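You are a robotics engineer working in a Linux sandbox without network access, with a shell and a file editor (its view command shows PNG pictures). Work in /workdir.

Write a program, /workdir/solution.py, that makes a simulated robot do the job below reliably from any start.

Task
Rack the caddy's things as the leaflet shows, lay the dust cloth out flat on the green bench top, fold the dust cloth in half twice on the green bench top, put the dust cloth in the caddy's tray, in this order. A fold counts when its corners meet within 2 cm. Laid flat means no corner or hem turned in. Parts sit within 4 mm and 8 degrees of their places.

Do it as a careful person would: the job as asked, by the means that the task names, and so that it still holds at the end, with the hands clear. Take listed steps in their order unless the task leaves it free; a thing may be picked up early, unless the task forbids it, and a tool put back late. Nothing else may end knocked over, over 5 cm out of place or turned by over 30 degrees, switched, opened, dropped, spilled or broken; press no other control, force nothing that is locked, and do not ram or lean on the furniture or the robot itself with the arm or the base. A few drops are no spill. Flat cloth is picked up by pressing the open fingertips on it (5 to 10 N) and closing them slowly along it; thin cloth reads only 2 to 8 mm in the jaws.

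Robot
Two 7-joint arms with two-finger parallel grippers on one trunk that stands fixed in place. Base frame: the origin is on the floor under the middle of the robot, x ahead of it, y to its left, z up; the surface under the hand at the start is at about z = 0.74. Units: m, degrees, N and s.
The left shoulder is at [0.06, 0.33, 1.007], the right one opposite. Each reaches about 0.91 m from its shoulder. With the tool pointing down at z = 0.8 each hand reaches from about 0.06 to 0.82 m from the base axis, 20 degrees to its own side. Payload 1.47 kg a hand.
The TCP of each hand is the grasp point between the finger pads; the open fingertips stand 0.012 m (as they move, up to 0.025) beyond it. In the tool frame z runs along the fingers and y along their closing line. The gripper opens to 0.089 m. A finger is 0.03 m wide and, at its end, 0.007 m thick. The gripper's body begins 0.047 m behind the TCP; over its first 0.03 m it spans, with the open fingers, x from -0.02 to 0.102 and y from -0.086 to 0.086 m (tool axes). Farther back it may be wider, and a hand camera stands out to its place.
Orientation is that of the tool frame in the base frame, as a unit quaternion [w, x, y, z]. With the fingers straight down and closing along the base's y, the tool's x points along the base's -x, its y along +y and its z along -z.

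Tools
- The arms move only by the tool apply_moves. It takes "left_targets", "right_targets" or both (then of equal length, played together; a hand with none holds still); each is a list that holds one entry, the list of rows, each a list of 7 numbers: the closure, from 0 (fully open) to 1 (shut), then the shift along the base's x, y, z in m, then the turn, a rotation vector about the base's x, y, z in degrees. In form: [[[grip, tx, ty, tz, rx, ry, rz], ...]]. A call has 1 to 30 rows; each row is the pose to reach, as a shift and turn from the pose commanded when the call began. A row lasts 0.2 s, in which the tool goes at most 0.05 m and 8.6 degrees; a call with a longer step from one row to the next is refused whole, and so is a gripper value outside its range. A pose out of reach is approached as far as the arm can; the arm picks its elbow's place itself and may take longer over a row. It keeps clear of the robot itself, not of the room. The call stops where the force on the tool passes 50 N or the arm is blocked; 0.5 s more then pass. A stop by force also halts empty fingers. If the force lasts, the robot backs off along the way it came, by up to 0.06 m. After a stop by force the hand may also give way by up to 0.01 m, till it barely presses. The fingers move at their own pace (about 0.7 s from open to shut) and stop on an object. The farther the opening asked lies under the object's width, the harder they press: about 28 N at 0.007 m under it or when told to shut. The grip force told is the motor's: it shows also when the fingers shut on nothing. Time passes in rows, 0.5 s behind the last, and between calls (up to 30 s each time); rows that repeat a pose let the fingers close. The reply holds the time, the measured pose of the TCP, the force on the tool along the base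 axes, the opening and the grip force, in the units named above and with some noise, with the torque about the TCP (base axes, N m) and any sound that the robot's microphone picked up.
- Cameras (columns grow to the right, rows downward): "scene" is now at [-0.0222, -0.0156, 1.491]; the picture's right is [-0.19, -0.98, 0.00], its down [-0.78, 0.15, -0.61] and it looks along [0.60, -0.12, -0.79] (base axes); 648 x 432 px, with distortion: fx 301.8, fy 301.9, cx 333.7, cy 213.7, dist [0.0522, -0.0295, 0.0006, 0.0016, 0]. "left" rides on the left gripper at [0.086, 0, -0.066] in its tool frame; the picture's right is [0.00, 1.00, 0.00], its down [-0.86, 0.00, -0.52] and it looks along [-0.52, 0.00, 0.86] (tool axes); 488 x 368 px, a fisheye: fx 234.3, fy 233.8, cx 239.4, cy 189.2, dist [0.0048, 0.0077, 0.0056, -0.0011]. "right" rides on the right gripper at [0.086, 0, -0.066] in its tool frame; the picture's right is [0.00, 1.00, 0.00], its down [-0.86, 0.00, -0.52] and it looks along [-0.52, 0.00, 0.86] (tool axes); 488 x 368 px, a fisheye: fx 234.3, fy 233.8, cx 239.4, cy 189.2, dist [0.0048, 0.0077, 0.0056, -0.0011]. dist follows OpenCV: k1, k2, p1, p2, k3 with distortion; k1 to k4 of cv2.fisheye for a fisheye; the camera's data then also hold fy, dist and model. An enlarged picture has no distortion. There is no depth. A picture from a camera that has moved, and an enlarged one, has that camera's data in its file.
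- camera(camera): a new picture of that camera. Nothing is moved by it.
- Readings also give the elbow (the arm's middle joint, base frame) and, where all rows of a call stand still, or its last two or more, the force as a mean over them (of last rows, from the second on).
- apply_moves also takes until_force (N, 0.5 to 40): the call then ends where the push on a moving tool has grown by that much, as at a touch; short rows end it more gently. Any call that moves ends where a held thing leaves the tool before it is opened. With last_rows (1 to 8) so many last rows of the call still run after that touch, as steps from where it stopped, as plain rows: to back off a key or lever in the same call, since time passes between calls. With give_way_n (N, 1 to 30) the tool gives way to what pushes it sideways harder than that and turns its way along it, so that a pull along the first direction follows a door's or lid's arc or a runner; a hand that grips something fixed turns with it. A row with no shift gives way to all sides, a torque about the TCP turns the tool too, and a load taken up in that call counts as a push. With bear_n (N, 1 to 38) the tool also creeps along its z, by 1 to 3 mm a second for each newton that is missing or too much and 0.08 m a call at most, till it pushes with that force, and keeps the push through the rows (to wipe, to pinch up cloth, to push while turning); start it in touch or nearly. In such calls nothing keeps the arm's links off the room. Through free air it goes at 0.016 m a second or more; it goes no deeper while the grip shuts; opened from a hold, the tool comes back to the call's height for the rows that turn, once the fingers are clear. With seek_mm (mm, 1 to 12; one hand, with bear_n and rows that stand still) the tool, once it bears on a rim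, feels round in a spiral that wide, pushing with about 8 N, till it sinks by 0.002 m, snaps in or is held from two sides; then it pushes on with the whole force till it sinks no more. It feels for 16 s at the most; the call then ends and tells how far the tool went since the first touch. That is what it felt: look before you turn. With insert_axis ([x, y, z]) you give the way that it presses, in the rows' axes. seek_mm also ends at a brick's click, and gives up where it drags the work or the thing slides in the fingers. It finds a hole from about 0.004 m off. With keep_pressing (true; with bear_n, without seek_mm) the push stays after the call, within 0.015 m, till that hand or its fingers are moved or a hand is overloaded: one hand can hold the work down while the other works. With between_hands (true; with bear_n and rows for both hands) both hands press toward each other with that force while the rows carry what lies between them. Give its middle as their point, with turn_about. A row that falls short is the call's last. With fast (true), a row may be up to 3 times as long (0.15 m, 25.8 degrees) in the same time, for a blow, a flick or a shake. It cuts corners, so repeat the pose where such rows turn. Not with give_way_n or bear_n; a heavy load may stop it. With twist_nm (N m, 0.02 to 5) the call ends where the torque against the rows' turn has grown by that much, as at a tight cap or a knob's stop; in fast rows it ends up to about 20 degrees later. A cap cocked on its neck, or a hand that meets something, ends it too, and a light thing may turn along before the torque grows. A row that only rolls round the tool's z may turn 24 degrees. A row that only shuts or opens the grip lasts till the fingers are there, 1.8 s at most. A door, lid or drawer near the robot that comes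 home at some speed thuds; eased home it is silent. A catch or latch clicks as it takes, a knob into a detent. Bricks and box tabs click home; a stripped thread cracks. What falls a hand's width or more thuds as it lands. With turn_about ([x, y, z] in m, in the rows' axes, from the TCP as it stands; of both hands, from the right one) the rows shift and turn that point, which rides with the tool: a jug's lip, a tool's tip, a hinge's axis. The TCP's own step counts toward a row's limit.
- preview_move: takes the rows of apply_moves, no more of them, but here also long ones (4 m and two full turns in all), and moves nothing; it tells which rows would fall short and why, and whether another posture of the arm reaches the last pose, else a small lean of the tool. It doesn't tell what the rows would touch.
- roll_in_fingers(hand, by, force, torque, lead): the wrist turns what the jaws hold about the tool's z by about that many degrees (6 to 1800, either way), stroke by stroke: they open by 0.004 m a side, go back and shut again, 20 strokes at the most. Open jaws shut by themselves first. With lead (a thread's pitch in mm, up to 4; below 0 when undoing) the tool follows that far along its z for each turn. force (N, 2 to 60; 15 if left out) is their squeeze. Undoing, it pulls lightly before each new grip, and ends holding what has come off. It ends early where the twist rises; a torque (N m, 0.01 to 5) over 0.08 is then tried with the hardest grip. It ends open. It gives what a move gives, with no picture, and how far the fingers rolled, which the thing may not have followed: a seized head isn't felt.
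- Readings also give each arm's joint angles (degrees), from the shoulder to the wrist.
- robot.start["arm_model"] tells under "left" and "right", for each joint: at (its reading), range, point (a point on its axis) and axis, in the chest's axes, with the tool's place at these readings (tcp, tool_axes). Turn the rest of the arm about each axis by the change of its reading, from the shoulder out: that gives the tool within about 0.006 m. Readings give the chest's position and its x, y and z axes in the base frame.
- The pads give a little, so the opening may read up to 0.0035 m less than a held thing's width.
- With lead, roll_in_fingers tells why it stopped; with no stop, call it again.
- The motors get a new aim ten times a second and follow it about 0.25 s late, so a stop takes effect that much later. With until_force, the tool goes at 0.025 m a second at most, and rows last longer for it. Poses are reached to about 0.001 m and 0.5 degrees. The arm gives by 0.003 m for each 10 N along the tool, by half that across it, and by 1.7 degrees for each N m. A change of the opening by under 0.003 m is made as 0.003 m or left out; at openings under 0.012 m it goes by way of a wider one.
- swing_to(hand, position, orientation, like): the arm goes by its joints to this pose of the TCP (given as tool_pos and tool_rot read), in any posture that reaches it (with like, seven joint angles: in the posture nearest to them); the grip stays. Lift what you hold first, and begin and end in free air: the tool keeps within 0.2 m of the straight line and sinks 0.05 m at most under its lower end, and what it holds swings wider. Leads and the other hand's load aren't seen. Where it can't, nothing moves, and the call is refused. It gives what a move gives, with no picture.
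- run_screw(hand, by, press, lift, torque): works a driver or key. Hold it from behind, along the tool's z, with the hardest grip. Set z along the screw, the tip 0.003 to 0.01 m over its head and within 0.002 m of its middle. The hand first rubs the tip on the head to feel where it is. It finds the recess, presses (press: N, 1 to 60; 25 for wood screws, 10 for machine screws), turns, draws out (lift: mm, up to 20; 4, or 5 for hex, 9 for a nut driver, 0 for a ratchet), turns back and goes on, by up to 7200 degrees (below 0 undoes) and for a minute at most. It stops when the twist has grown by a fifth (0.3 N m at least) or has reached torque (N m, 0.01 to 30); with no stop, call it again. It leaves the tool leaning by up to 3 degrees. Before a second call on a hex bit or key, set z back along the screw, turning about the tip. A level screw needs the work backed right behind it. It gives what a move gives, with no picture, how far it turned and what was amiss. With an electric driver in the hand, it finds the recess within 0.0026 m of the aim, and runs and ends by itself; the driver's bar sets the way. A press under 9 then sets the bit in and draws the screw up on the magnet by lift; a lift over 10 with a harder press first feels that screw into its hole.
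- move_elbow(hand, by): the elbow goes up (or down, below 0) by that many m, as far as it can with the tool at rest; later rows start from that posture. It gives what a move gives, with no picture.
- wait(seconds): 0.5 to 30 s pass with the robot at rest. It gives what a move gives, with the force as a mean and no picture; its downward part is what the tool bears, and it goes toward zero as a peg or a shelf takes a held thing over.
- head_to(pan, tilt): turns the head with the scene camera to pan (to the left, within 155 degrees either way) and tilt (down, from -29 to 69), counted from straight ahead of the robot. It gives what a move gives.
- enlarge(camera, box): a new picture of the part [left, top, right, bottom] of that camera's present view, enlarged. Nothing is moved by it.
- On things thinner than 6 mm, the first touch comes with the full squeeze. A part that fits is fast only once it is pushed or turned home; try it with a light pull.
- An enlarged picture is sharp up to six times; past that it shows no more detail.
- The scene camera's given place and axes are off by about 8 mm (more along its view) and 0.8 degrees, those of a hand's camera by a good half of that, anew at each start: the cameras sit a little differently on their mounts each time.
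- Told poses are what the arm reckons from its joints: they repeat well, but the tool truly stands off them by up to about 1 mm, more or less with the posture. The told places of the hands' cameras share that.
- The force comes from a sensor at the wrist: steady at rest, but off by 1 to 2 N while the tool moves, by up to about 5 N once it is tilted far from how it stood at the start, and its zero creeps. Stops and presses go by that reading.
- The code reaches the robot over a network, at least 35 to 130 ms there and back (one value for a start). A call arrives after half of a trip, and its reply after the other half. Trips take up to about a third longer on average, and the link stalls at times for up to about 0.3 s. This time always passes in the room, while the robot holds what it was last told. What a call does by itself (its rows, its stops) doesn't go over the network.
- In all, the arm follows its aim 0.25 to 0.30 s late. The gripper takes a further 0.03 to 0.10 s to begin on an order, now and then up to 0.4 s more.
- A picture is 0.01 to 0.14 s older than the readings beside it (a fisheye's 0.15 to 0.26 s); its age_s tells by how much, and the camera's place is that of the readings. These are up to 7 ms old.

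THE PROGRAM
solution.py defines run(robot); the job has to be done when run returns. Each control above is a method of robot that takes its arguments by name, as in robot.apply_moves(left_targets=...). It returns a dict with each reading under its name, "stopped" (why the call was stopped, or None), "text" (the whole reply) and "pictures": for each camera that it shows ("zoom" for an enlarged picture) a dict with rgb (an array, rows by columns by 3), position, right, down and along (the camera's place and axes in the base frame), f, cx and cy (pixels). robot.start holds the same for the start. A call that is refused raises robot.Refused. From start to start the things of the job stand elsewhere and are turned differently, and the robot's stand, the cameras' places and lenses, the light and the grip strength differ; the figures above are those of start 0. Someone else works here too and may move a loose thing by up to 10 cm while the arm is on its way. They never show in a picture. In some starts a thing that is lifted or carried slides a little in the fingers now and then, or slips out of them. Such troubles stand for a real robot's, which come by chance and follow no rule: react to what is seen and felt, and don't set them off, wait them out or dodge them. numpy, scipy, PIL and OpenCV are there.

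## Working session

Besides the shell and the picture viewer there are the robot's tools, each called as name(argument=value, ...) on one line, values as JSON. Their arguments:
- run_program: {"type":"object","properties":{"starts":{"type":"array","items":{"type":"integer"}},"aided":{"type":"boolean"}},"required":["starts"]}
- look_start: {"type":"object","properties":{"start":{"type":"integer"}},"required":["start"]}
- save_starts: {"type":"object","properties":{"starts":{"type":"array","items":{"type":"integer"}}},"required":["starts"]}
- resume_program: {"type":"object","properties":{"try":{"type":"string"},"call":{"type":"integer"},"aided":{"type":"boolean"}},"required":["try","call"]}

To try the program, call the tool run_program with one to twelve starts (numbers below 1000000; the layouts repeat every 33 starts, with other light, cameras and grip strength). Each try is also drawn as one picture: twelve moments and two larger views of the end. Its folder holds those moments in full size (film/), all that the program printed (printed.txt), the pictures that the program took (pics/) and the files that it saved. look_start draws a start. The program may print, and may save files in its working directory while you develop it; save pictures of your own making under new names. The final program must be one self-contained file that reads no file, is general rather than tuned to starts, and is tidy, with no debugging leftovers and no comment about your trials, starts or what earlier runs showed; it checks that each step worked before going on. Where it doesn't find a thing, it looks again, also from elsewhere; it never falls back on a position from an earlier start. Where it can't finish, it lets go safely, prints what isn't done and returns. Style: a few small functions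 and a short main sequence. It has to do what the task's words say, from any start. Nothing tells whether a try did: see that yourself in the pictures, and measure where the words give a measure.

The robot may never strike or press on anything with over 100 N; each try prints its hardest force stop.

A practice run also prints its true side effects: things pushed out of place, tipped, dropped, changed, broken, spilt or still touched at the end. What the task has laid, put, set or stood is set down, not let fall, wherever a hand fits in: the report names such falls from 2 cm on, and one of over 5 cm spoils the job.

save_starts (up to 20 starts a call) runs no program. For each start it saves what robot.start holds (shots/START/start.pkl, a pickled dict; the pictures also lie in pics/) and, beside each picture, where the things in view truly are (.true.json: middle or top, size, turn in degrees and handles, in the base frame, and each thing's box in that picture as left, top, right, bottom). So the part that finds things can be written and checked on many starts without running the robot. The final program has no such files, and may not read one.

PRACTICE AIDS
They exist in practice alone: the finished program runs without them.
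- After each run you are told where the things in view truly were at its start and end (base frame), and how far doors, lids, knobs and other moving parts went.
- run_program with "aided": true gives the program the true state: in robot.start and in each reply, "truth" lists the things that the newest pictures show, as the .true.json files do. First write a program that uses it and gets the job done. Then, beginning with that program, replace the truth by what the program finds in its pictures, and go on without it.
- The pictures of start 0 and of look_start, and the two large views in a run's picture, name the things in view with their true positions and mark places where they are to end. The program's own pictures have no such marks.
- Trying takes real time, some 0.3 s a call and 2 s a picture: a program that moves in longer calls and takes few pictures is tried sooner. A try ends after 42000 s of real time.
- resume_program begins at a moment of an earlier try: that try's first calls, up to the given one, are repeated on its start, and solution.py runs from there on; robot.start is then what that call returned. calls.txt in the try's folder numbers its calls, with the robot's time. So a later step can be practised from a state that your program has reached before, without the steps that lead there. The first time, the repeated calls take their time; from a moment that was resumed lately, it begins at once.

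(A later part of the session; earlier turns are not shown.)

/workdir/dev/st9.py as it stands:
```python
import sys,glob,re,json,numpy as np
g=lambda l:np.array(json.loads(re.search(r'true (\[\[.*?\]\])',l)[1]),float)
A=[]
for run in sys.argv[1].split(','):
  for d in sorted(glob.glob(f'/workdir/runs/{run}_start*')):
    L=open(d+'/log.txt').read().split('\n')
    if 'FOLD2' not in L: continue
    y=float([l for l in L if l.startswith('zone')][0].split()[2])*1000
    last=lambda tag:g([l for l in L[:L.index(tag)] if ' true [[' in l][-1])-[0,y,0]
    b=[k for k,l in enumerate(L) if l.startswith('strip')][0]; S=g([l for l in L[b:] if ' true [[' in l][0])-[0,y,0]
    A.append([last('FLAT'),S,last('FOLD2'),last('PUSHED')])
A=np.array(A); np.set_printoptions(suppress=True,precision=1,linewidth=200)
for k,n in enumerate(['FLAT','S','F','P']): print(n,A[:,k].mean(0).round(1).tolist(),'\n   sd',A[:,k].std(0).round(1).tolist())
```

```bash
cd /workdir; grep -E "^survey|SHORT|STOP|NOTE" runs/046_start526/log.txt | cut -c1-120
```

```text
survey t 647.3 racked 8 loose 0 [   0.6832   -0.1197 -170.2853]
survey t 664.4 racked 8 loose 0 [   0.6299   -0.0982 -159.0862]
survey t 677.5 racked 8 loose 0 [   0.6194   -0.0737 -154.1579]
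survey t 693.1 racked 8 loose 0 [   0.6331   -0.0748 -151.0493]
survey t 707.5 racked 8 loose 0 [   0.6621   -0.071  -159.5011]
survey t 714.5 racked 8 loose 0 [   0.6623   -0.0724 -159.5017]
survey t 718.3 racked 8 loose 0 [   0.6622   -0.0718 -159.6418]
survey t 737.0 racked 8 loose 0 [   0.6287   -0.059  -166.6678]
survey t 757.9 racked 8 loose 0 [   0.6387   -0.0687 -170.2401]
survey t 774.2 racked 8 loose 0 [   0.6528   -0.0833 -159.1245]
survey t 791.2 racked 8 loose 0 [   0.6317   -0.0849 -153.8815]
survey t 803.6 racked 8 loose 0 [   0.6266   -0.0736 -151.7197]
```

```bash
cd /workdir; cat dev/src/[a-y]_*.py > solution.py; cmp solution.py dev/final_v3.py && echo final; python3 -c "import ast;ast.parse(open('solution.py').read())"
```

```text
final
```

run_program(starts=[1024,1026,1029,1030,1033,1035,1038,1040,1042,1045,1048,1051])

```text
start 1024: the program ran to its end; ended at 467 s after 232 calls; force stops 0; side effects: none; picture: runs/047_start1024/film.png
truly, at the start (base frame, m): blue tester pot middle [0.573, -0.278, 0.774], turned -121.0 degrees; green tester pot middle [0.699, -0.352, 0.774], turned -121.0 degrees; red tester pot middle [0.625, -0.478, 0.774], turned -121.0 degrees; roller sleeve middle [0.562, -0.441, 0.796], turned 149.0 degrees; roller sleeve middle [0.499, -0.403, 0.796], turned 149.0 degrees; yellow edging tape middle [0.634, -0.398, 0.758], turned 149.0 degrees; purple edging tape middle [0.565, -0.357, 0.758], turned 149.0 degrees; sanding sponge middle [0.636, -0.315, 0.783], turned 59.0 degrees; dust cloth middle [0.593, 0.341, 0.757], its own corners [[0.716, 0.437, 0.745], [0.506, 0.453, 0.745], [0.458, 0.255, 0.755], [0.684, 0.23, 0.745]], 42% lying open; green bench top top [0.721, 0.03, 0.74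], turned -90.0 degrees; caddy's tray top [0.599, -0.378, 0.746], turned 149.0 degrees; cloth tray middle [0.593, 0.339, 0.748], turned -96.0 degrees; paint caddy middle [0.57, -0.427, 0.775], turned 149.0 degrees
truly, at the end (base frame, m): blue tester pot middle [0.586, -0.539, 0.774], turned -31.0 degrees; green tester pot middle [0.525, -0.503, 0.774], turned -41.0 degrees; red tester pot middle [0.462, -0.466, 0.774], turned -77.0 degrees; roller sleeve middle [0.418, -0.506, 0.816], turned 149.0 degrees; roller sleeve middle [0.573, -0.598, 0.816], turned 149.0 degrees; yellow edging tape middle [0.526, -0.57, 0.778], turned 124.0 degrees; purple edging tape middle [0.526, -0.57, 0.802], turned 144.0 degrees; sanding sponge middle [0.47, -0.537, 0.783], turned -31.0 degrees; dust cloth middle [0.607, -0.368, 0.754], its own corners [[0.585, -0.267, 0.747], [0.58, -0.276, 0.75], [0.564, -0.272, 0.754], [0.569, -0.268, 0.755]], 25% lying open; green bench top top [0.721, 0.03, 0.74], turned -90.0 degrees; caddy's tray top [0.599, -0.377, 0.746], turned 149.0 degrees

start 1026: the program ran to its end; ended at 531 s after 274 calls; force stops 0; side effects: none; picture: runs/047_start1026/film.png
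truly, at the start (base frame, m): blue tester pot middle [0.771, -0.338, 0.774], turned 156.0 degrees; green tester pot middle [0.711, -0.471, 0.774], turned 156.0 degrees; red tester pot middle [0.578, -0.412, 0.774], turned 156.0 degrees; roller sleeve middle [0.608, -0.345, 0.796], turned 66.0 degrees; roller sleeve middle [0.637, -0.279, 0.796], turned 66.0 degrees; yellow edging tape middle [0.658, -0.412, 0.758], turned 66.0 degrees; purple edging tape middle [0.691, -0.338, 0.758], turned 66.0 degrees; sanding sponge middle [0.741, -0.404, 0.783], turned -24.0 degrees; dust cloth middle [0.586, 0.356, 0.757], its own corners [[0.717, 0.442, 0.745], [0.509, 0.475, 0.745], [0.445, 0.281, 0.755], [0.668, 0.238, 0.745]], 43% lying open; green bench top top [0.721, 0.08, 0.74], turned -90.0 degrees; caddy's tray top [0.674, -0.375, 0.746], turned 66.0 degrees; cloth tray middle [0.586, 0.354, 0.748], turned -100.0 degrees
truly, at the end (base frame, m): blue tester pot middle [0.512, -0.388, 0.774], turned 66.0 degrees; green tester pot middle [0.54, -0.321, 0.774], turned 79.0 degrees; red tester pot middle [0.567, -0.255, 0.774], turned 125.0 degrees; roller sleeve middle [0.453, -0.382, 0.816], turned 69.0 degrees; roller sleeve middle [0.523, -0.216, 0.816], turned 71.0 degrees; yellow edging tape middle [0.473, -0.332, 0.778], turned 115.0 degrees; purple edging tape middle [0.473, -0.332, 0.802], turned 86.0 degrees; sanding sponge middle [0.5, -0.272, 0.783], turned -113.0 degrees; dust cloth middle [0.694, -0.384, 0.755], its own corners [[0.787, -0.331, 0.747], [0.775, -0.327, 0.749], [0.782, -0.33, 0.754], [0.783, -0.337, 0.754]], 24% lying open; green bench top top [0.721, 0.08, 0.74], turned -90.0 degrees; caddy's tray top [0.674, -0.378, 0.746], turned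 67.0 degrees

start 1029: the program ran to its end; ended at 500 s after 247 calls; force stops 0; side effects: none; picture: runs/047_start1029/film.png
truly, at the start (base frame, m): blue tester pot middle [0.44, -0.435, 0.774], turned -36.0 degrees; green tester pot middle [0.525, -0.317, 0.774], turned -36.0 degrees; red tester pot middle [0.644, -0.402, 0.774], turned -36.0 degrees; roller sleeve middle [0.601, -0.461, 0.796], turned -126.0 degrees; roller sleeve middle [0.559, -0.52, 0.796], turned -126.0 degrees; yellow edging tape middle [0.565, -0.386, 0.758], turned -126.0 degrees; purple edging tape middle [0.518, -0.451, 0.758], turned -126.0 degrees; sanding sponge middle [0.483, -0.376, 0.783], turned 144.0 degrees; dust cloth middle [0.55, 0.362, 0.757], its own corners [[0.678, 0.452, 0.745], [0.469, 0.479, 0.745], [0.412, 0.283, 0.755], [0.636, 0.247, 0.745]], 43% lying open; green bench top top [0.671, -0.02, 0.74], turned -90.0 degrees; paint caddy middle [0.588, -0.452, 0.775], turned -126.0 degrees; cloth tray middle [0.55, 0.36, 0.748], turned -98.0 degrees; leaflet middle [0.83, -0.012, 0.873], turned -91.0 degrees
truly, at the end (base frame, m): blue tester pot middle [0.697, -0.446, 0.774], turned 56.0 degrees; green tester pot middle [0.655, -0.505, 0.774], turned 46.0 degrees; red tester pot middle [0.613, -0.564, 0.774], turned 10.0 degrees; roller sleeve middle [0.65, -0.611, 0.816], turned -124.0 degrees; roller sleeve middle [0.754, -0.464, 0.816], turned -123.0 degrees; yellow edging tape middle [0.723, -0.508, 0.778], turned -150.0 degrees; purple edging tape middle [0.723, -0.509, 0.802], turned -134.0 degrees; sanding sponge middle [0.684, -0.562, 0.783], turned 55.0 degrees; dust cloth middle [0.547, -0.408, 0.755], its own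 corners [[0.52, -0.306, 0.748], [0.511, -0.315, 0.749], [0.513, -0.311, 0.749], [0.518, -0.309, 0.755]], 24% lying open; green bench top top [0.671, -0.02, 0.74], turned -90.0 degrees; caddy's tray top [0.537, -0.419, 0.746], turned -125.0 degrees

start 1030: the program ran to its end; ended at 492 s after 250 calls; force stops 0; side effects: none; picture: runs/047_start1030/film.png
truly, at the start (base frame, m): blue tester pot middle [0.424, -0.289, 0.774], turned -80.0 degrees; green tester pot middle [0.568, -0.265, 0.774], turned -80.0 degrees; red tester pot middle [0.592, -0.409, 0.774], turned -80.0 degrees; roller sleeve middle [0.52, -0.421, 0.796], turned -170.0 degrees; roller sleeve middle [0.448, -0.433, 0.796], turned -170.0 degrees; yellow edging tape middle [0.547, -0.342, 0.758], turned -170.0 degrees; purple edging tape middle [0.468, -0.355, 0.758], turned -170.0 degrees; sanding sponge middle [0.496, -0.277, 0.783], turned 100.0 degrees; dust cloth middle [0.6, 0.289, 0.757], its own corners [[0.718, 0.391, 0.745], [0.507, 0.397, 0.745], [0.469, 0.197, 0.755], [0.697, 0.183, 0.745]], 42% lying open; green bench top top [0.671, -0.02, 0.74], turned -90.0 degrees; caddy's tray top [0.508, -0.349, 0.746], turned -170.0 degrees; paint caddy middle [0.517, -0.405, 0.775], turned -170.0 degrees; cloth tray middle [0.6, 0.287, 0.748], turned -93.0 degrees; leaflet middle [0.808, -0.07, 0.873], turned -95.0 degrees
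truly, at the end (base frame, m): blue tester pot middle [0.601, -0.487, 0.774], turned 3.0 degrees; green tester pot middle [0.531, -0.498, 0.774], turned -2.0 degrees; red tester pot middle [0.46, -0.509, 0.774], turned -36.0 degrees; roller sleeve middle [0.451, -0.566, 0.816], turned -171.0 degrees; roller sleeve middle [0.628, -0.539, 0.816], turned -172.0 degrees; yellow edging tape middle [0.574, -0.548, 0.778], turned 162.0 degrees; purple edging tape middle [0.574, -0.548, 0.802], turned -177.0 degrees; sanding sponge middle [0.51, -0.558, 0.783], turned 9.0 degrees; dust cloth middle [0.505, -0.338, 0.754], its own corners [[0.416, -0.283, 0.747], [0.416, -0.292, 0.749], [0.412, -0.289, 0.75], [0.415, -0.284, 0.752]], 25% lying open; green bench top top [0.671, -0.02, 0.74], turned -90.0 degrees; caddy's tray top [0.508, -0.352, 0.746], turned -171.0 degrees

start 1033: the program ran to its end; ended at 493 s after 250 calls; force stops 0; side effects: none; picture: runs/047_start1033/film.png
truly, at the start (base frame, m): blue tester pot middle [0.452, -0.516, 0.774], turned -1.0 degrees; green tester pot middle [0.454, -0.37, 0.774], turned -1.0 degrees; red tester pot middle [0.6, -0.372, 0.774], turned -1.0 degrees; roller sleeve middle [0.599, -0.445, 0.796], turned -91.0 degrees; roller sleeve middle [0.598, -0.518, 0.796], turned -91.0 degrees; yellow edging tape middle [0.527, -0.404, 0.758], turned -91.0 degrees; purple edging tape middle [0.526, -0.484, 0.758], turned -91.0 degrees; sanding sponge middle [0.453, -0.443, 0.783], turned 179.0 degrees; dust cloth middle [0.587, 0.28, 0.757], its own corners [[0.711, 0.376, 0.745], [0.501, 0.393, 0.745], [0.452, 0.195, 0.755], [0.678, 0.169, 0.745]], 42% lying open; green bench top top [0.721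, -0.02, 0.74], turned -90.0 degrees; caddy's tray top [0.526, -0.444, 0.746], turned -91.0 degrees; cloth tray middle [0.587, 0.278, 0.748], turned -96.0 degrees; leaflet middle [0.862, -0.042, 0.873], turned -93.0 degrees
truly, at the end (base frame, m): blue tester pot middle [0.673, -0.373, 0.774], turned -83.0 degrees; green tester pot middle [0.673, -0.445, 0.774], turned -83.0 degrees; red tester pot middle [0.671, -0.519, 0.774], turned -23.0 degrees; roller sleeve middle [0.73, -0.356, 0.816], turned -92.0 degrees; roller sleeve middle [0.728, -0.536, 0.816], turned -92.0 degrees; yellow edging tape middle [0.73, -0.412, 0.778], turned -42.0 degrees; purple edging tape middle [0.73, -0.411, 0.802], turned -72.0 degrees; sanding sponge middle [0.73, -0.475, 0.783], turned 90.0 degrees; dust cloth middle [0.526, -0.43, 0.755], its own corners [[0.451, -0.364, 0.747], [0.448, -0.372, 0.748], [0.44, -0.378, 0.749], [0.446, -0.368, 0.753]], 23% lying open; green bench top top [0.721, -0.02, 0.74], turned -90.0 degrees; caddy's tray top [0.527, -0.444, 0.746], turned -91.0 degrees

start 1035: the program ran to its end; ended at 492 s after 245 calls; force stops 0; side effects: none; picture: runs/047_start1035/film.png
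truly, at the start (base frame, m): blue tester pot middle [0.621, -0.763, 0.774], turned 63.0 degrees; green tester pot middle [0.491, -0.697, 0.774], turned 63.0 degrees; red tester pot middle [0.556, -0.567, 0.774], turned 63.0 degrees; roller sleeve middle [0.621, -0.599, 0.796], turned -27.0 degrees; roller sleeve middle [0.687, -0.632, 0.796], turned -27.0 degrees; yellow edging tape middle [0.553, -0.647, 0.758], turned -27.0 degrees; purple edging tape middle [0.625, -0.683, 0.758], turned -27.0 degrees; sanding sponge middle [0.556, -0.73, 0.783], turned -117.0 degrees; dust cloth middle [0.605, 0.166, 0.757], its own corners [[0.709, 0.282, 0.745], [0.499, 0.261, 0.745], [0.487, 0.057, 0.755], [0.714, 0.072, 0.745]], 42% lying open; green bench top top [0.721, -0.12, 0.74], turned -90.0 degrees; caddy's tray top [0.589, -0.665, 0.746], turned -27.0 degrees; cloth tray middle [0.605, 0.163, 0.748], turned -85.0 degrees
truly, at the end (base frame, m): blue tester pot middle [0.586, -0.5, 0.774], turned -26.0 degrees; green tester pot middle [0.65, -0.532, 0.774], turned -14.0 degrees; red tester pot middle [0.715, -0.564, 0.774], turned -37.0 degrees; roller sleeve middle [0.595, -0.442, 0.816], turned -26.0 degrees; roller sleeve middle [0.756, -0.521, 0.816], turned -27.0 degrees; yellow edging tape middle [0.643, -0.465, 0.778], turned 24.0 degrees; purple edging tape middle [0.643, -0.465, 0.802], turned -5.0 degrees; sanding sponge middle [0.702, -0.493, 0.783], turned -26.0 degrees; dust cloth middle [0.589, -0.653, 0.756], its own corners [[0.556, -0.555, 0.747], [0.552, -0.564, 0.749], [0.555, -0.553, 0.748], [0.553, -0.563, 0.752]], 23% lying open; green bench top top [0.721, -0.12, 0.74], turned -90.0 degrees; caddy's tray top [0.587, -0.664, 0.746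], turned -26.0 degrees

start 1038: the program ran to its end; ended at 479 s after 249 calls; force stops 0; side effects: none; picture: runs/047_start1038/film.png
truly, at the start (base frame, m): blue tester pot middle [0.752, -0.393, 0.774], turned -179.0 degrees; green tester pot middle [0.754, -0.539, 0.774], turned -179.0 degrees; red tester pot middle [0.608, -0.541, 0.774], turned -179.0 degrees; roller sleeve middle [0.607, -0.468, 0.796], turned 91.0 degrees; roller sleeve middle [0.606, -0.395, 0.796], turned 91.0 degrees; yellow edging tape middle [0.681, -0.507, 0.758], turned 91.0 degrees; purple edging tape middle [0.68, -0.427, 0.758], turned 91.0 degrees; sanding sponge middle [0.753, -0.466, 0.783], turned 1.0 degrees; dust cloth middle [0.623, 0.201, 0.757], its own corners [[0.721, 0.323, 0.745], [0.512, 0.29, 0.745], [0.511, 0.086, 0.755], [0.737, 0.114, 0.745]], 43% lying open; green bench top top [0.771, -0.12, 0.74], turned -90.0 degrees; caddy's tray top [0.68, -0.467, 0.746], turned 91.0 degrees; cloth tray middle [0.623, 0.199, 0.748], turned -82.0 degrees
truly, at the end (base frame, m): blue tester pot middle [0.523, -0.538, 0.774], turned -96.0 degrees; green tester pot middle [0.524, -0.467, 0.774], turned -103.0 degrees; red tester pot middle [0.526, -0.396, 0.774], turned -139.0 degrees; roller sleeve middle [0.47, -0.377, 0.816], turned 87.0 degrees; roller sleeve middle [0.467, -0.555, 0.816], turned 86.0 degrees; yellow edging tape middle [0.467, -0.502, 0.778], turned 64.0 degrees; purple edging tape middle [0.467, -0.502, 0.802], turned 81.0 degrees; sanding sponge middle [0.468, -0.437, 0.783], turned -91.0 degrees; dust cloth middle [0.685, -0.471, 0.754], its own corners [[0.758, -0.385, 0.747], [0.749, -0.388, 0.749], [0.761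, -0.393, 0.749], [0.762, -0.406, 0.751]], 25% lying open; green bench top top [0.771, -0.12, 0.74], turned -90.0 degrees; caddy's tray top [0.672, -0.469, 0.746], turned 89.0 degrees

start 1040: the program ran to its end; ended at 477 s after 249 calls; force stops 0; side effects: none; picture: runs/047_start1040/film.png
truly, at the start (base frame, m): blue tester pot middle [0.702, -0.507, 0.774], turned 85.0 degrees; green tester pot middle [0.557, -0.494, 0.774], turned 85.0 degrees; red tester pot middle [0.57, -0.348, 0.774], turned 85.0 degrees; roller sleeve middle [0.643, -0.355, 0.796], turned -5.0 degrees; roller sleeve middle [0.715, -0.361, 0.796], turned -5.0 degrees; yellow edging tape middle [0.596, -0.424, 0.758], turned -5.0 degrees; purple edging tape middle [0.676, -0.431, 0.758], turned -5.0 degrees; sanding sponge middle [0.63, -0.5, 0.783], turned -95.0 degrees; dust cloth middle [0.727, 0.344, 0.757], its own corners [[0.842, 0.449, 0.745], [0.631, 0.448, 0.745], [0.6, 0.247, 0.755], [0.827, 0.24, 0.745]], 43% lying open; green bench top top [0.821, -0.02, 0.74], turned -90.0 degrees; caddy's tray top [0.636, -0.428, 0.746], turned -5.0 degrees
truly, at the end (base frame, m): blue tester pot middle [0.577, -0.279, 0.774], turned -5.0 degrees; green tester pot middle [0.649, -0.285, 0.774], turned 3.0 degrees; red tester pot middle [0.721, -0.293, 0.774], turned 61.0 degrees; roller sleeve middle [0.566, -0.221, 0.816], turned -6.0 degrees; roller sleeve middle [0.745, -0.238, 0.816], turned -6.0 degrees; yellow edging tape middle [0.62, -0.226, 0.778], turned 40.0 degrees; purple edging tape middle [0.621, -0.226, 0.802], turned 12.0 degrees; sanding sponge middle [0.684, -0.231, 0.783], turned -5.0 degrees; dust cloth middle [0.635,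 -0.418, 0.754], its own corners [[0.558, -0.342, 0.747], [0.559, -0.35, 0.749], [0.562, -0.348, 0.749], [0.571, -0.342, 0.753]], 24% lying open; green bench top top [0.821, -0.02, 0.74], turned -90.0 degrees; caddy's tray top [0.637, -0.431, 0.746], turned -5.0 degrees

start 1042: the program ran to its end; ended at 475 s after 240 calls; force stops 0; side effects: none; picture: runs/047_start1042/film.png
truly, at the start (base frame, m): blue tester pot middle [0.523, -0.328, 0.774], turned -118.0 degrees; green tester pot middle [0.652, -0.396, 0.774], turned -118.0 degrees; red tester pot middle [0.584, -0.525, 0.774], turned -118.0 degrees; roller sleeve middle [0.52, -0.491, 0.796], turned 152.0 degrees; roller sleeve middle [0.455, -0.457, 0.796], turned 152.0 degrees; yellow edging tape middle [0.589, -0.445, 0.758], turned 152.0 degrees; purple edging tape middle [0.518, -0.408, 0.758], turned 152.0 degrees; sanding sponge middle [0.588, -0.362, 0.783], turned 62.0 degrees; dust cloth middle [0.611, 0.321, 0.757], its own corners [[0.735, 0.415, 0.745], [0.525, 0.434, 0.745], [0.475, 0.236, 0.755], [0.701, 0.208, 0.745]], 43% lying open; green bench top top [0.771, -0.02, 0.74], turned -90.0 degrees; caddy's tray top [0.554, -0.426, 0.746], turned 152.0 degrees; paint caddy middle [0.527, -0.477, 0.775], turned 152.0 degrees
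truly, at the end (base frame, m): blue tester pot middle [0.549, -0.589, 0.774], turned -20.0 degrees; green tester pot middle [0.485, -0.555, 0.774], turned -40.0 degrees; red tester pot middle [0.422, -0.522, 0.774], turned -70.0 degrees; roller sleeve middle [0.538, -0.648, 0.816], turned 150.0 degrees; roller sleeve middle [0.379, -0.564, 0.816], turned 154.0 degrees; yellow edging tape middle [0.491, -0.623, 0.778], turned 124.0 degrees; purple edging tape middle [0.491, -0.623, 0.802], turned 144.0 degrees; sanding sponge middle [0.433, -0.591, 0.783], turned 153.0 degrees; dust cloth middle [0.554, -0.412, 0.755], its own corners [[0.516, -0.313, 0.747], [0.511, -0.322, 0.749], [0.514, -0.316, 0.75], [0.519, -0.317, 0.753]], 24% lying open; green bench top top [0.771, -0.02, 0.74], turned -90.0 degrees; caddy's tray top [0.554, -0.426, 0.746], turned 152.0 degrees

start 1045: the program ran to its end; ended at 502 s after 255 calls; force stops 0; side effects: none; picture: runs/047_start1045/film.png
truly, at the start (base frame, m): blue tester pot middle [0.573, -0.645, 0.774], turned 54.0 degrees; green tester pot middle [0.455, -0.56, 0.774], turned 54.0 degrees; red tester pot middle [0.54, -0.441, 0.774], turned 54.0 degrees; roller sleeve middle [0.599, -0.484, 0.796], turned -36.0 degrees; roller sleeve middle [0.659, -0.527, 0.796], turned -36.0 degrees; yellow edging tape middle [0.524, -0.52, 0.758], turned -36.0 degrees; purple edging tape middle [0.589, -0.567, 0.758], turned -36.0 degrees; sanding sponge middle [0.514, -0.603, 0.783], turned -126.0 degrees; dust cloth middle [0.645, 0.241, 0.757], its own corners [[0.751, 0.356, 0.745], [0.541, 0.338, 0.745], [0.526, 0.135, 0.755], [0.753, 0.147, 0.745]], 43% lying open; green bench top top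 [0.771, -0.02, 0.74], turned -90.0 degrees; caddy's tray top [0.557, -0.543, 0.746], turned -36.0 degrees; paint caddy middle [0.59, -0.497, 0.775], turned -36.0 degrees; cloth tray middle [0.645, 0.239, 0.748], turned -86.0 degrees
truly, at the end (base frame, m): blue tester pot middle [0.582, -0.385, 0.774], turned -35.0 degrees; green tester pot middle [0.64, -0.427, 0.774], turned -25.0 degrees; red tester pot middle [0.701, -0.469, 0.774], turned 30.0 degrees; roller sleeve middle [0.6, -0.329, 0.816], turned -35.0 degrees; roller sleeve middle [0.747, -0.434, 0.816], turned -35.0 degrees; yellow edging tape middle [0.645, -0.36, 0.778], turned 9.0 degrees; purple edging tape middle [0.646, -0.361, 0.802], turned -21.0 degrees; sanding sponge middle [0.697, -0.398, 0.783], turned -35.0 degrees; dust cloth middle [0.563, -0.538, 0.754], its own corners [[0.538, -0.432, 0.747], [0.533, -0.442, 0.75], [0.533, -0.439, 0.753], [0.543, -0.439, 0.753]], 24% lying open; green bench top top [0.771, -0.02, 0.74], turned -90.0 degrees; caddy's tray top [0.557, -0.546, 0.746], turned -35.0 degrees

start 1048: the program ran to its end; ended at 561 s after 274 calls; force stops 0; side effects: none; picture: runs/047_start1048/film.png
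truly, at the start (base frame, m): blue tester pot middle [0.608, -0.199, 0.774], turned -99.0 degrees; green tester pot middle [0.752, -0.222, 0.774], turned -99.0 degrees; red tester pot middle [0.73, -0.366, 0.774], turned -99.0 degrees; roller sleeve middle [0.657, -0.355, 0.796], turned 171.0 degrees; roller sleeve middle [0.585, -0.343, 0.796], turned 171.0 degrees; yellow edging tape middle [0.709, -0.289, 0.758], turned 171.0 degrees; purple edging tape middle [0.629, -0.276, 0.758], turned 171.0 degrees; sanding sponge middle [0.68, -0.211, 0.783], turned 81.0 degrees; dust cloth middle [0.714, 0.412, 0.757], its own corners [[0.841, 0.504, 0.745], [0.631, 0.527, 0.745], [0.577, 0.331, 0.755], [0.802, 0.298, 0.745]], 43% lying open; green bench top top [0.821, 0.03, 0.74], turned -90.0 degrees; caddy's tray top [0.669, -0.283, 0.746], turned 171.0 degrees
truly, at the end (base frame, m): blue tester pot middle [0.713, -0.443, 0.774], turned -9.0 degrees; green tester pot middle [0.643, -0.431, 0.774], turned -16.0 degrees; red tester pot middle [0.573, -0.419, 0.774], turned -56.0 degrees; roller sleeve middle [0.546, -0.471, 0.816], turned 174.0 degrees; roller sleeve middle [0.722, -0.501, 0.816], turned 172.0 degrees; yellow edging tape middle [0.668, -0.493, 0.778], turned 141.0 degrees; purple edging tape middle [0.668, -0.493, 0.802], turned 161.0 degrees; sanding sponge middle [0.605, -0.483, 0.783], turned -10.0 degrees; dust cloth middle [0.67, -0.272, 0.753], its own corners [[0.598, -0.188, 0.747], [0.598, -0.195, 0.749], [0.597, -0.195, 0.751], [0.615, -0.183, 0.755]], 25% lying open; green bench top top [0.821, 0.03, 0.74], turned -90.0 degrees; caddy's tray top [0.668, -0.285, 0.746], turned 170.0 degrees

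start 1051: the program ran to its end; ended at 476 s after 234 calls; force stops 0; side effects: none; picture: runs/047_start1051/film.png
truly, at the start (base frame, m): blue tester pot middle [0.708, -0.55, 0.774], turned 101.0 degrees; green tester pot middle [0.565, -0.579, 0.774], turned 101.0 degrees; red tester pot middle [0.536, -0.435, 0.774], turned 101.0 degrees; roller sleeve middle [0.608, -0.421, 0.796], turned 11.0 degrees; roller sleeve middle [0.68, -0.407, 0.796], turned 11.0 degrees; yellow edging tape middle [0.583, -0.501, 0.758], turned 11.0 degrees; purple edging tape middle [0.662, -0.485, 0.758], turned 11.0 degrees; sanding sponge middle [0.637, -0.564, 0.783], turned -79.0 degrees; dust cloth middle [0.626, 0.422, 0.757], its own corners [[0.735, 0.534, 0.745], [0.525, 0.522, 0.745], [0.504, 0.319, 0.755], [0.732, 0.325, 0.745]], 43% lying open; green bench top top [0.721, 0.08, 0.74], turned -90.0 degrees; caddy's tray top [0.622, -0.493, 0.746], turned 11.0 degrees; paint caddy middle [0.611, -0.437, 0.775], turned 11.0 degrees
truly, at the end (base frame, m): blue tester pot middle [0.524, -0.362, 0.774], turned 13.0 degrees; green tester pot middle [0.595, -0.35, 0.774], turned 23.0 degrees; red tester pot middle [0.664, -0.336, 0.774], turned 78.0 degrees; roller sleeve middle [0.494, -0.311, 0.816], turned 13.0 degrees; roller sleeve middle [0.671, -0.275, 0.816], turned 13.0 degrees; yellow edging tape middle [0.546, -0.301, 0.778], turned 58.0 degrees; purple edging tape middle [0.547, -0.301, 0.802], turned 28.0 degrees; sanding sponge middle [0.612, -0.288, 0.783], turned -169.0 degrees; dust cloth middle [0.612, -0.48, 0.755], its own corners [[0.519, -0.428, 0.747], [0.523, -0.435, 0.749], [0.525, -0.439, 0.751], [0.525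, -0.433, 0.756]], 23% lying open; green bench top top [0.721, 0.08, 0.74], turned -90.0 degrees; caddy's tray top [0.622, -0.493, 0.746], turned 11.0 degrees
```

```bash
cd /workdir; cat runs/047_*/printed.txt; python3 - <<'E'
import numpy as np
D={1024:([[0.585,-0.267,0.747],[0.58,-0.276,0.75],[0.564,-0.272,0.754],[0.569,-0.268,0.755]]),
1026:[[0.787,-0.331,0.747],[0.775,-0.327,0.749],[0.782,-0.33,0.754],[0.783,-0.337,0.754]],
1029:[[0.52,-0.306,0.748],[0.511,-0.315,0.749],[0.513,-0.311,0.749],[0.518,-0.309,0.755]],
1030:[[0.416,-0.283,0.747],[0.416,-0.292,0.749],[0.412,-0.289,0.75],[0.415,-0.284,0.752]],
1033:[[0.451,-0.364,0.747],[0.448,-0.372,0.748],[0.44,-0.378,0.749],[0.446,-0.368,0.753]],
1035:[[0.556,-0.555,0.747],[0.552,-0.564,0.749],[0.555,-0.553,0.748],[0.553,-0.563,0.752]],
1038:[[0.758,-0.385,0.747],[0.749,-0.388,0.749],[0.761,-0.393,0.749],[0.762,-0.406,0.751]],
1040:[[0.558,-0.342,0.747],[0.559,-0.35,0.749],[0.562,-0.348,0.749],[0.571,-0.342,0.753]],
1042:[[0.516,-0.313,0.747],[0.511,-0.322,0.749],[0.514,-0.316,0.75],[0.519,-0.317,0.753]],
1045:[[0.538,-0.432,0.747],[0.533,-0.442,0.75],[0.533,-0.439,0.753],[0.543,-0.439,0.753]],
1048:[[0.598,-0.188,0.747],[0.598,-0.195,0.749],[0.597,-0.195,0.751],[0.615,-0.183,0.755]],
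1051:[[0.519,-0.428,0.747],[0.523,-0.435,0.749],[0.525,-0.439,0.751],[0.525,-0.433,0.756]]}
for s,C in D.items():
    C=np.array(C)*1000; print(s,round(max(np.linalg.norm(a-b) for a in C for b in C),1),'from mean',round(np.linalg.norm(C-C.mean(0),axis=1).max(),1))
E
```

```text
1024 22.7 from mean 12.0
1026 13.7 from mean 8.2
1029 12.8 from mean 6.7
1030 9.2 from mean 5.2
1033 17.9 from mean 9.8
1035 11.4 from mean 5.9
1038 22.3 from mean 13.9
1040 15.0 from mean 9.8
1042 10.5 from mean 6.4
1045 11.6 from mean 7.2
1048 22.0 from mean 15.6
1051 13.2 from mean 7.9
```

```bash
cd /workdir; dev/py st9.py 035,036,044,045; for s in 473 485 490; do grep -B3 -A8 "K stretched" runs/037_start$s/log.txt | grep "true \[\[" | cut -c1-110; echo; done; for s in 467 477; do sed -n '/^FLAT/,/K grip /p' runs/037_start$s/log.txt | grep "true \[\[" | cut -c1-110; echo; done
```

```text
FLAT [[348.6, 170.3, 1.0], [6.6, 160.1, 1.0], [9.0, -174.5, 1.1], [349.7, -168.2, 1.3]] 
   sd [[2.8, 1.8, 0.0], [2.8, 3.8, 0.0], [1.9, 3.7, 0.3], [2.0, 1.9, 0.5]]
S [[14.2, 191.1, 1.0], [11.9, 181.2, 2.6], [-27.4, -151.4, -2.5], [-26.0, -148.2, -5.4]] 
   sd [[2.3, 1.7, 0.0], [1.9, 2.0, 0.5], [2.7, 2.0, 1.9], [2.6, 1.9, 2.4]]
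F [[13.2, 193.0, 1.0], [10.8, 183.3, 2.8], [13.0, 188.9, 4.9], [17.4, 192.2, 6.6]] 
   sd [[4.2, 3.4, 0.0], [3.9, 3.5, 0.4], [9.7, 5.1, 3.0], [8.2, 4.1, 1.8]]
P [[-19.9, 190.6, -2.0], [-22.1, 180.6, 0.2], [-20.4, 187.8, 2.7], [-17.1, 191.3, 5.6]] 
   sd [[3.8, 3.5, 3.0], [3.6, 3.8, 2.2], [6.0, 5.3, 2.9], [5.2, 4.0, 1.7]]
   true [[351, 55, 1], [8, 47, 1], [10, -291, 1], [351, -283, 1]] top 0.745 open 1.0 spread 486
  K stretched true [[351, 55, 1], [8, 47, 1], [10, -295, 1], [350, -283, 1]] top 0.745 open 1.0 spread 489
   true [[352, 55, 1], [9, 49, 1], [7, -289, 1], [348, -283, 1]] top 0.745 open 1.0 spread 487
  K stretch2 true [[352, 55, 1], [9, 49, 1], [7, -289, 1], [348, -283, 1]] top 0.745 open 1.0 spread 487
  K hang true [[-12, 60, 11], [-22, 47, 13], [-29, -285, 11], [-15, -280, 10]] top 0.921 open 0.1 spread 345
  K touch true [[-9, 61, -50], [-11, 48, -47], [-15, -288, -47], [-9, -280, -48]] top 0.855 open 0.18 spread 3
  K lay1 true [[17, 77, 1], [13, 66, 3], [-29, -268, -3], [-24, -262, -4]] top 0.768 open 0.49 spread 348

   true [[351, -11, 1], [9, -20, 1], [15, -357, 1], [351, -348, 1]] top 0.746 open 1.0 spread 482
  K stretched true [[351, -11, 1], [9, -19, 1], [16, -361, 1], [351, -348, 1]] top 0.747 open 1.0 spread 484
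   true [[351, -11, 1], [9, -20, 1], [12, -358, 2], [351, -348, 1]] top 0.746 open 1.0 spread 485
  K stretch2 true [[351, -11, 1], [9, -20, 1], [12, -358, 2], [351, -348, 1]] top 0.746 open 1.0 spread 485
  K hang true [[-17, -2, 10], [-23, -13, 13], [-34, -344, 11], [-9, -342, 11]] top 0.92 open 0.1 spread 342
  K touch true [[-10, -2, -48], [-12, -13, -46], [-17, -350, -46], [-9, -343, -49]] top 0.856 open 0.17 spread
  K lay1 true [[16, 15, 1], [13, 5, 3], [-26, -330, -1], [-24, -324, -3]] top 0.769 open 0.5 spread 348

   true [[353, 145, 1], [10, 143, 1], [9, -190, 1], [348, -193, 1]] top 0.745 open 1.0 spread 480
  K stretched true [[353, 145, 1], [11, 146, 1], [11, -194, 1], [348, -193, 1]] top 0.746 open 1.0 spread 482
   true [[353, 145, 1], [11, 145, 1], [9, -191, 1], [348, -193, 1]] top 0.744 open 1.0 spread 481
  K stretch2 true [[353, 145, 1], [11, 145, 1], [9, -191, 1], [348, -193, 1]] top 0.744 open 1.0 spread 481
  K hang true [[-10, 150, 10], [-21, 141, 11], [-19, -192, 13], [-9, -191, 11]] top 0.92 open 0.1 spread 342
  K touch true [[-5, 151, -50], [-8, 143, -48], [-6, -192, -47], [-4, -191, -51]] top 0.856 open 0.14 spread 3
  K lay1 true [[14, 168, 1], [11, 161, 3], [-28, -171, -5], [-28, -171, -7]] top 0.768 open 0.5 spread 342

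  K hang true [[-14, 150, 11], [-22, 140, 13], [-26, -193, 12], [-17, -192, 11]] top 0.921 open 0.1 spread 343
  K touch true [[-10, 150, -50], [-12, 141, -46], [-11, -194, -49], [-8, -192, -50]] top 0.856 open 0.16 sprea
  K lay1 true [[10, 165, 1], [8, 157, 3], [-29, -177, -3], [-27, -175, -4]] top 0.768 open 0.5 spread 344
  peek true [[10, 165, 1], [8, 157, 3], [-29, -177, -3], [-27, -175, -4]] top 0.768 open 0.51 spread 344
  K strip true [[10, 165, 1], [8, 157, 3], [-29, -177, -3], [-27, -175, -4]] top 0.768 open 0.51 spread 344
  K grip true [[9, 165, 1], [8, 156, 3], [-24, -176, 25], [-21, -174, 21]] top 0.768 open 0.5 spread 343

  K hang true [[-10, 61, 11], [-26, 50, 13], [-20, -280, 13], [-7, -278, 13]] top 0.92 open 0.11 spread 341
  K touch true [[-8, 56, -50], [-12, 47, -46], [-13, -288, -47], [-9, -285, -47]] top 0.857 open 0.16 spread 3
  K lay1 true [[9, 54, 1], [8, 45, 3], [-23, -287, 1], [-19, -286, 0]] top 0.768 open 0.5 spread 342
  peek true [[9, 54, 1], [8, 45, 3], [-23, -287, 1], [-19, -286, 0]] top 0.768 open 0.51 spread 342
  K strip true [[9, 54, 1], [8, 45, 3], [-23, -287, 1], [-19, -286, 0]] top 0.768 open 0.51 spread 342
  K grip true [[9, 54, 1], [8, 45, 3], [-20, -286, 22], [-16, -285, 16]] top 0.768 open 0.51 spread 341
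```

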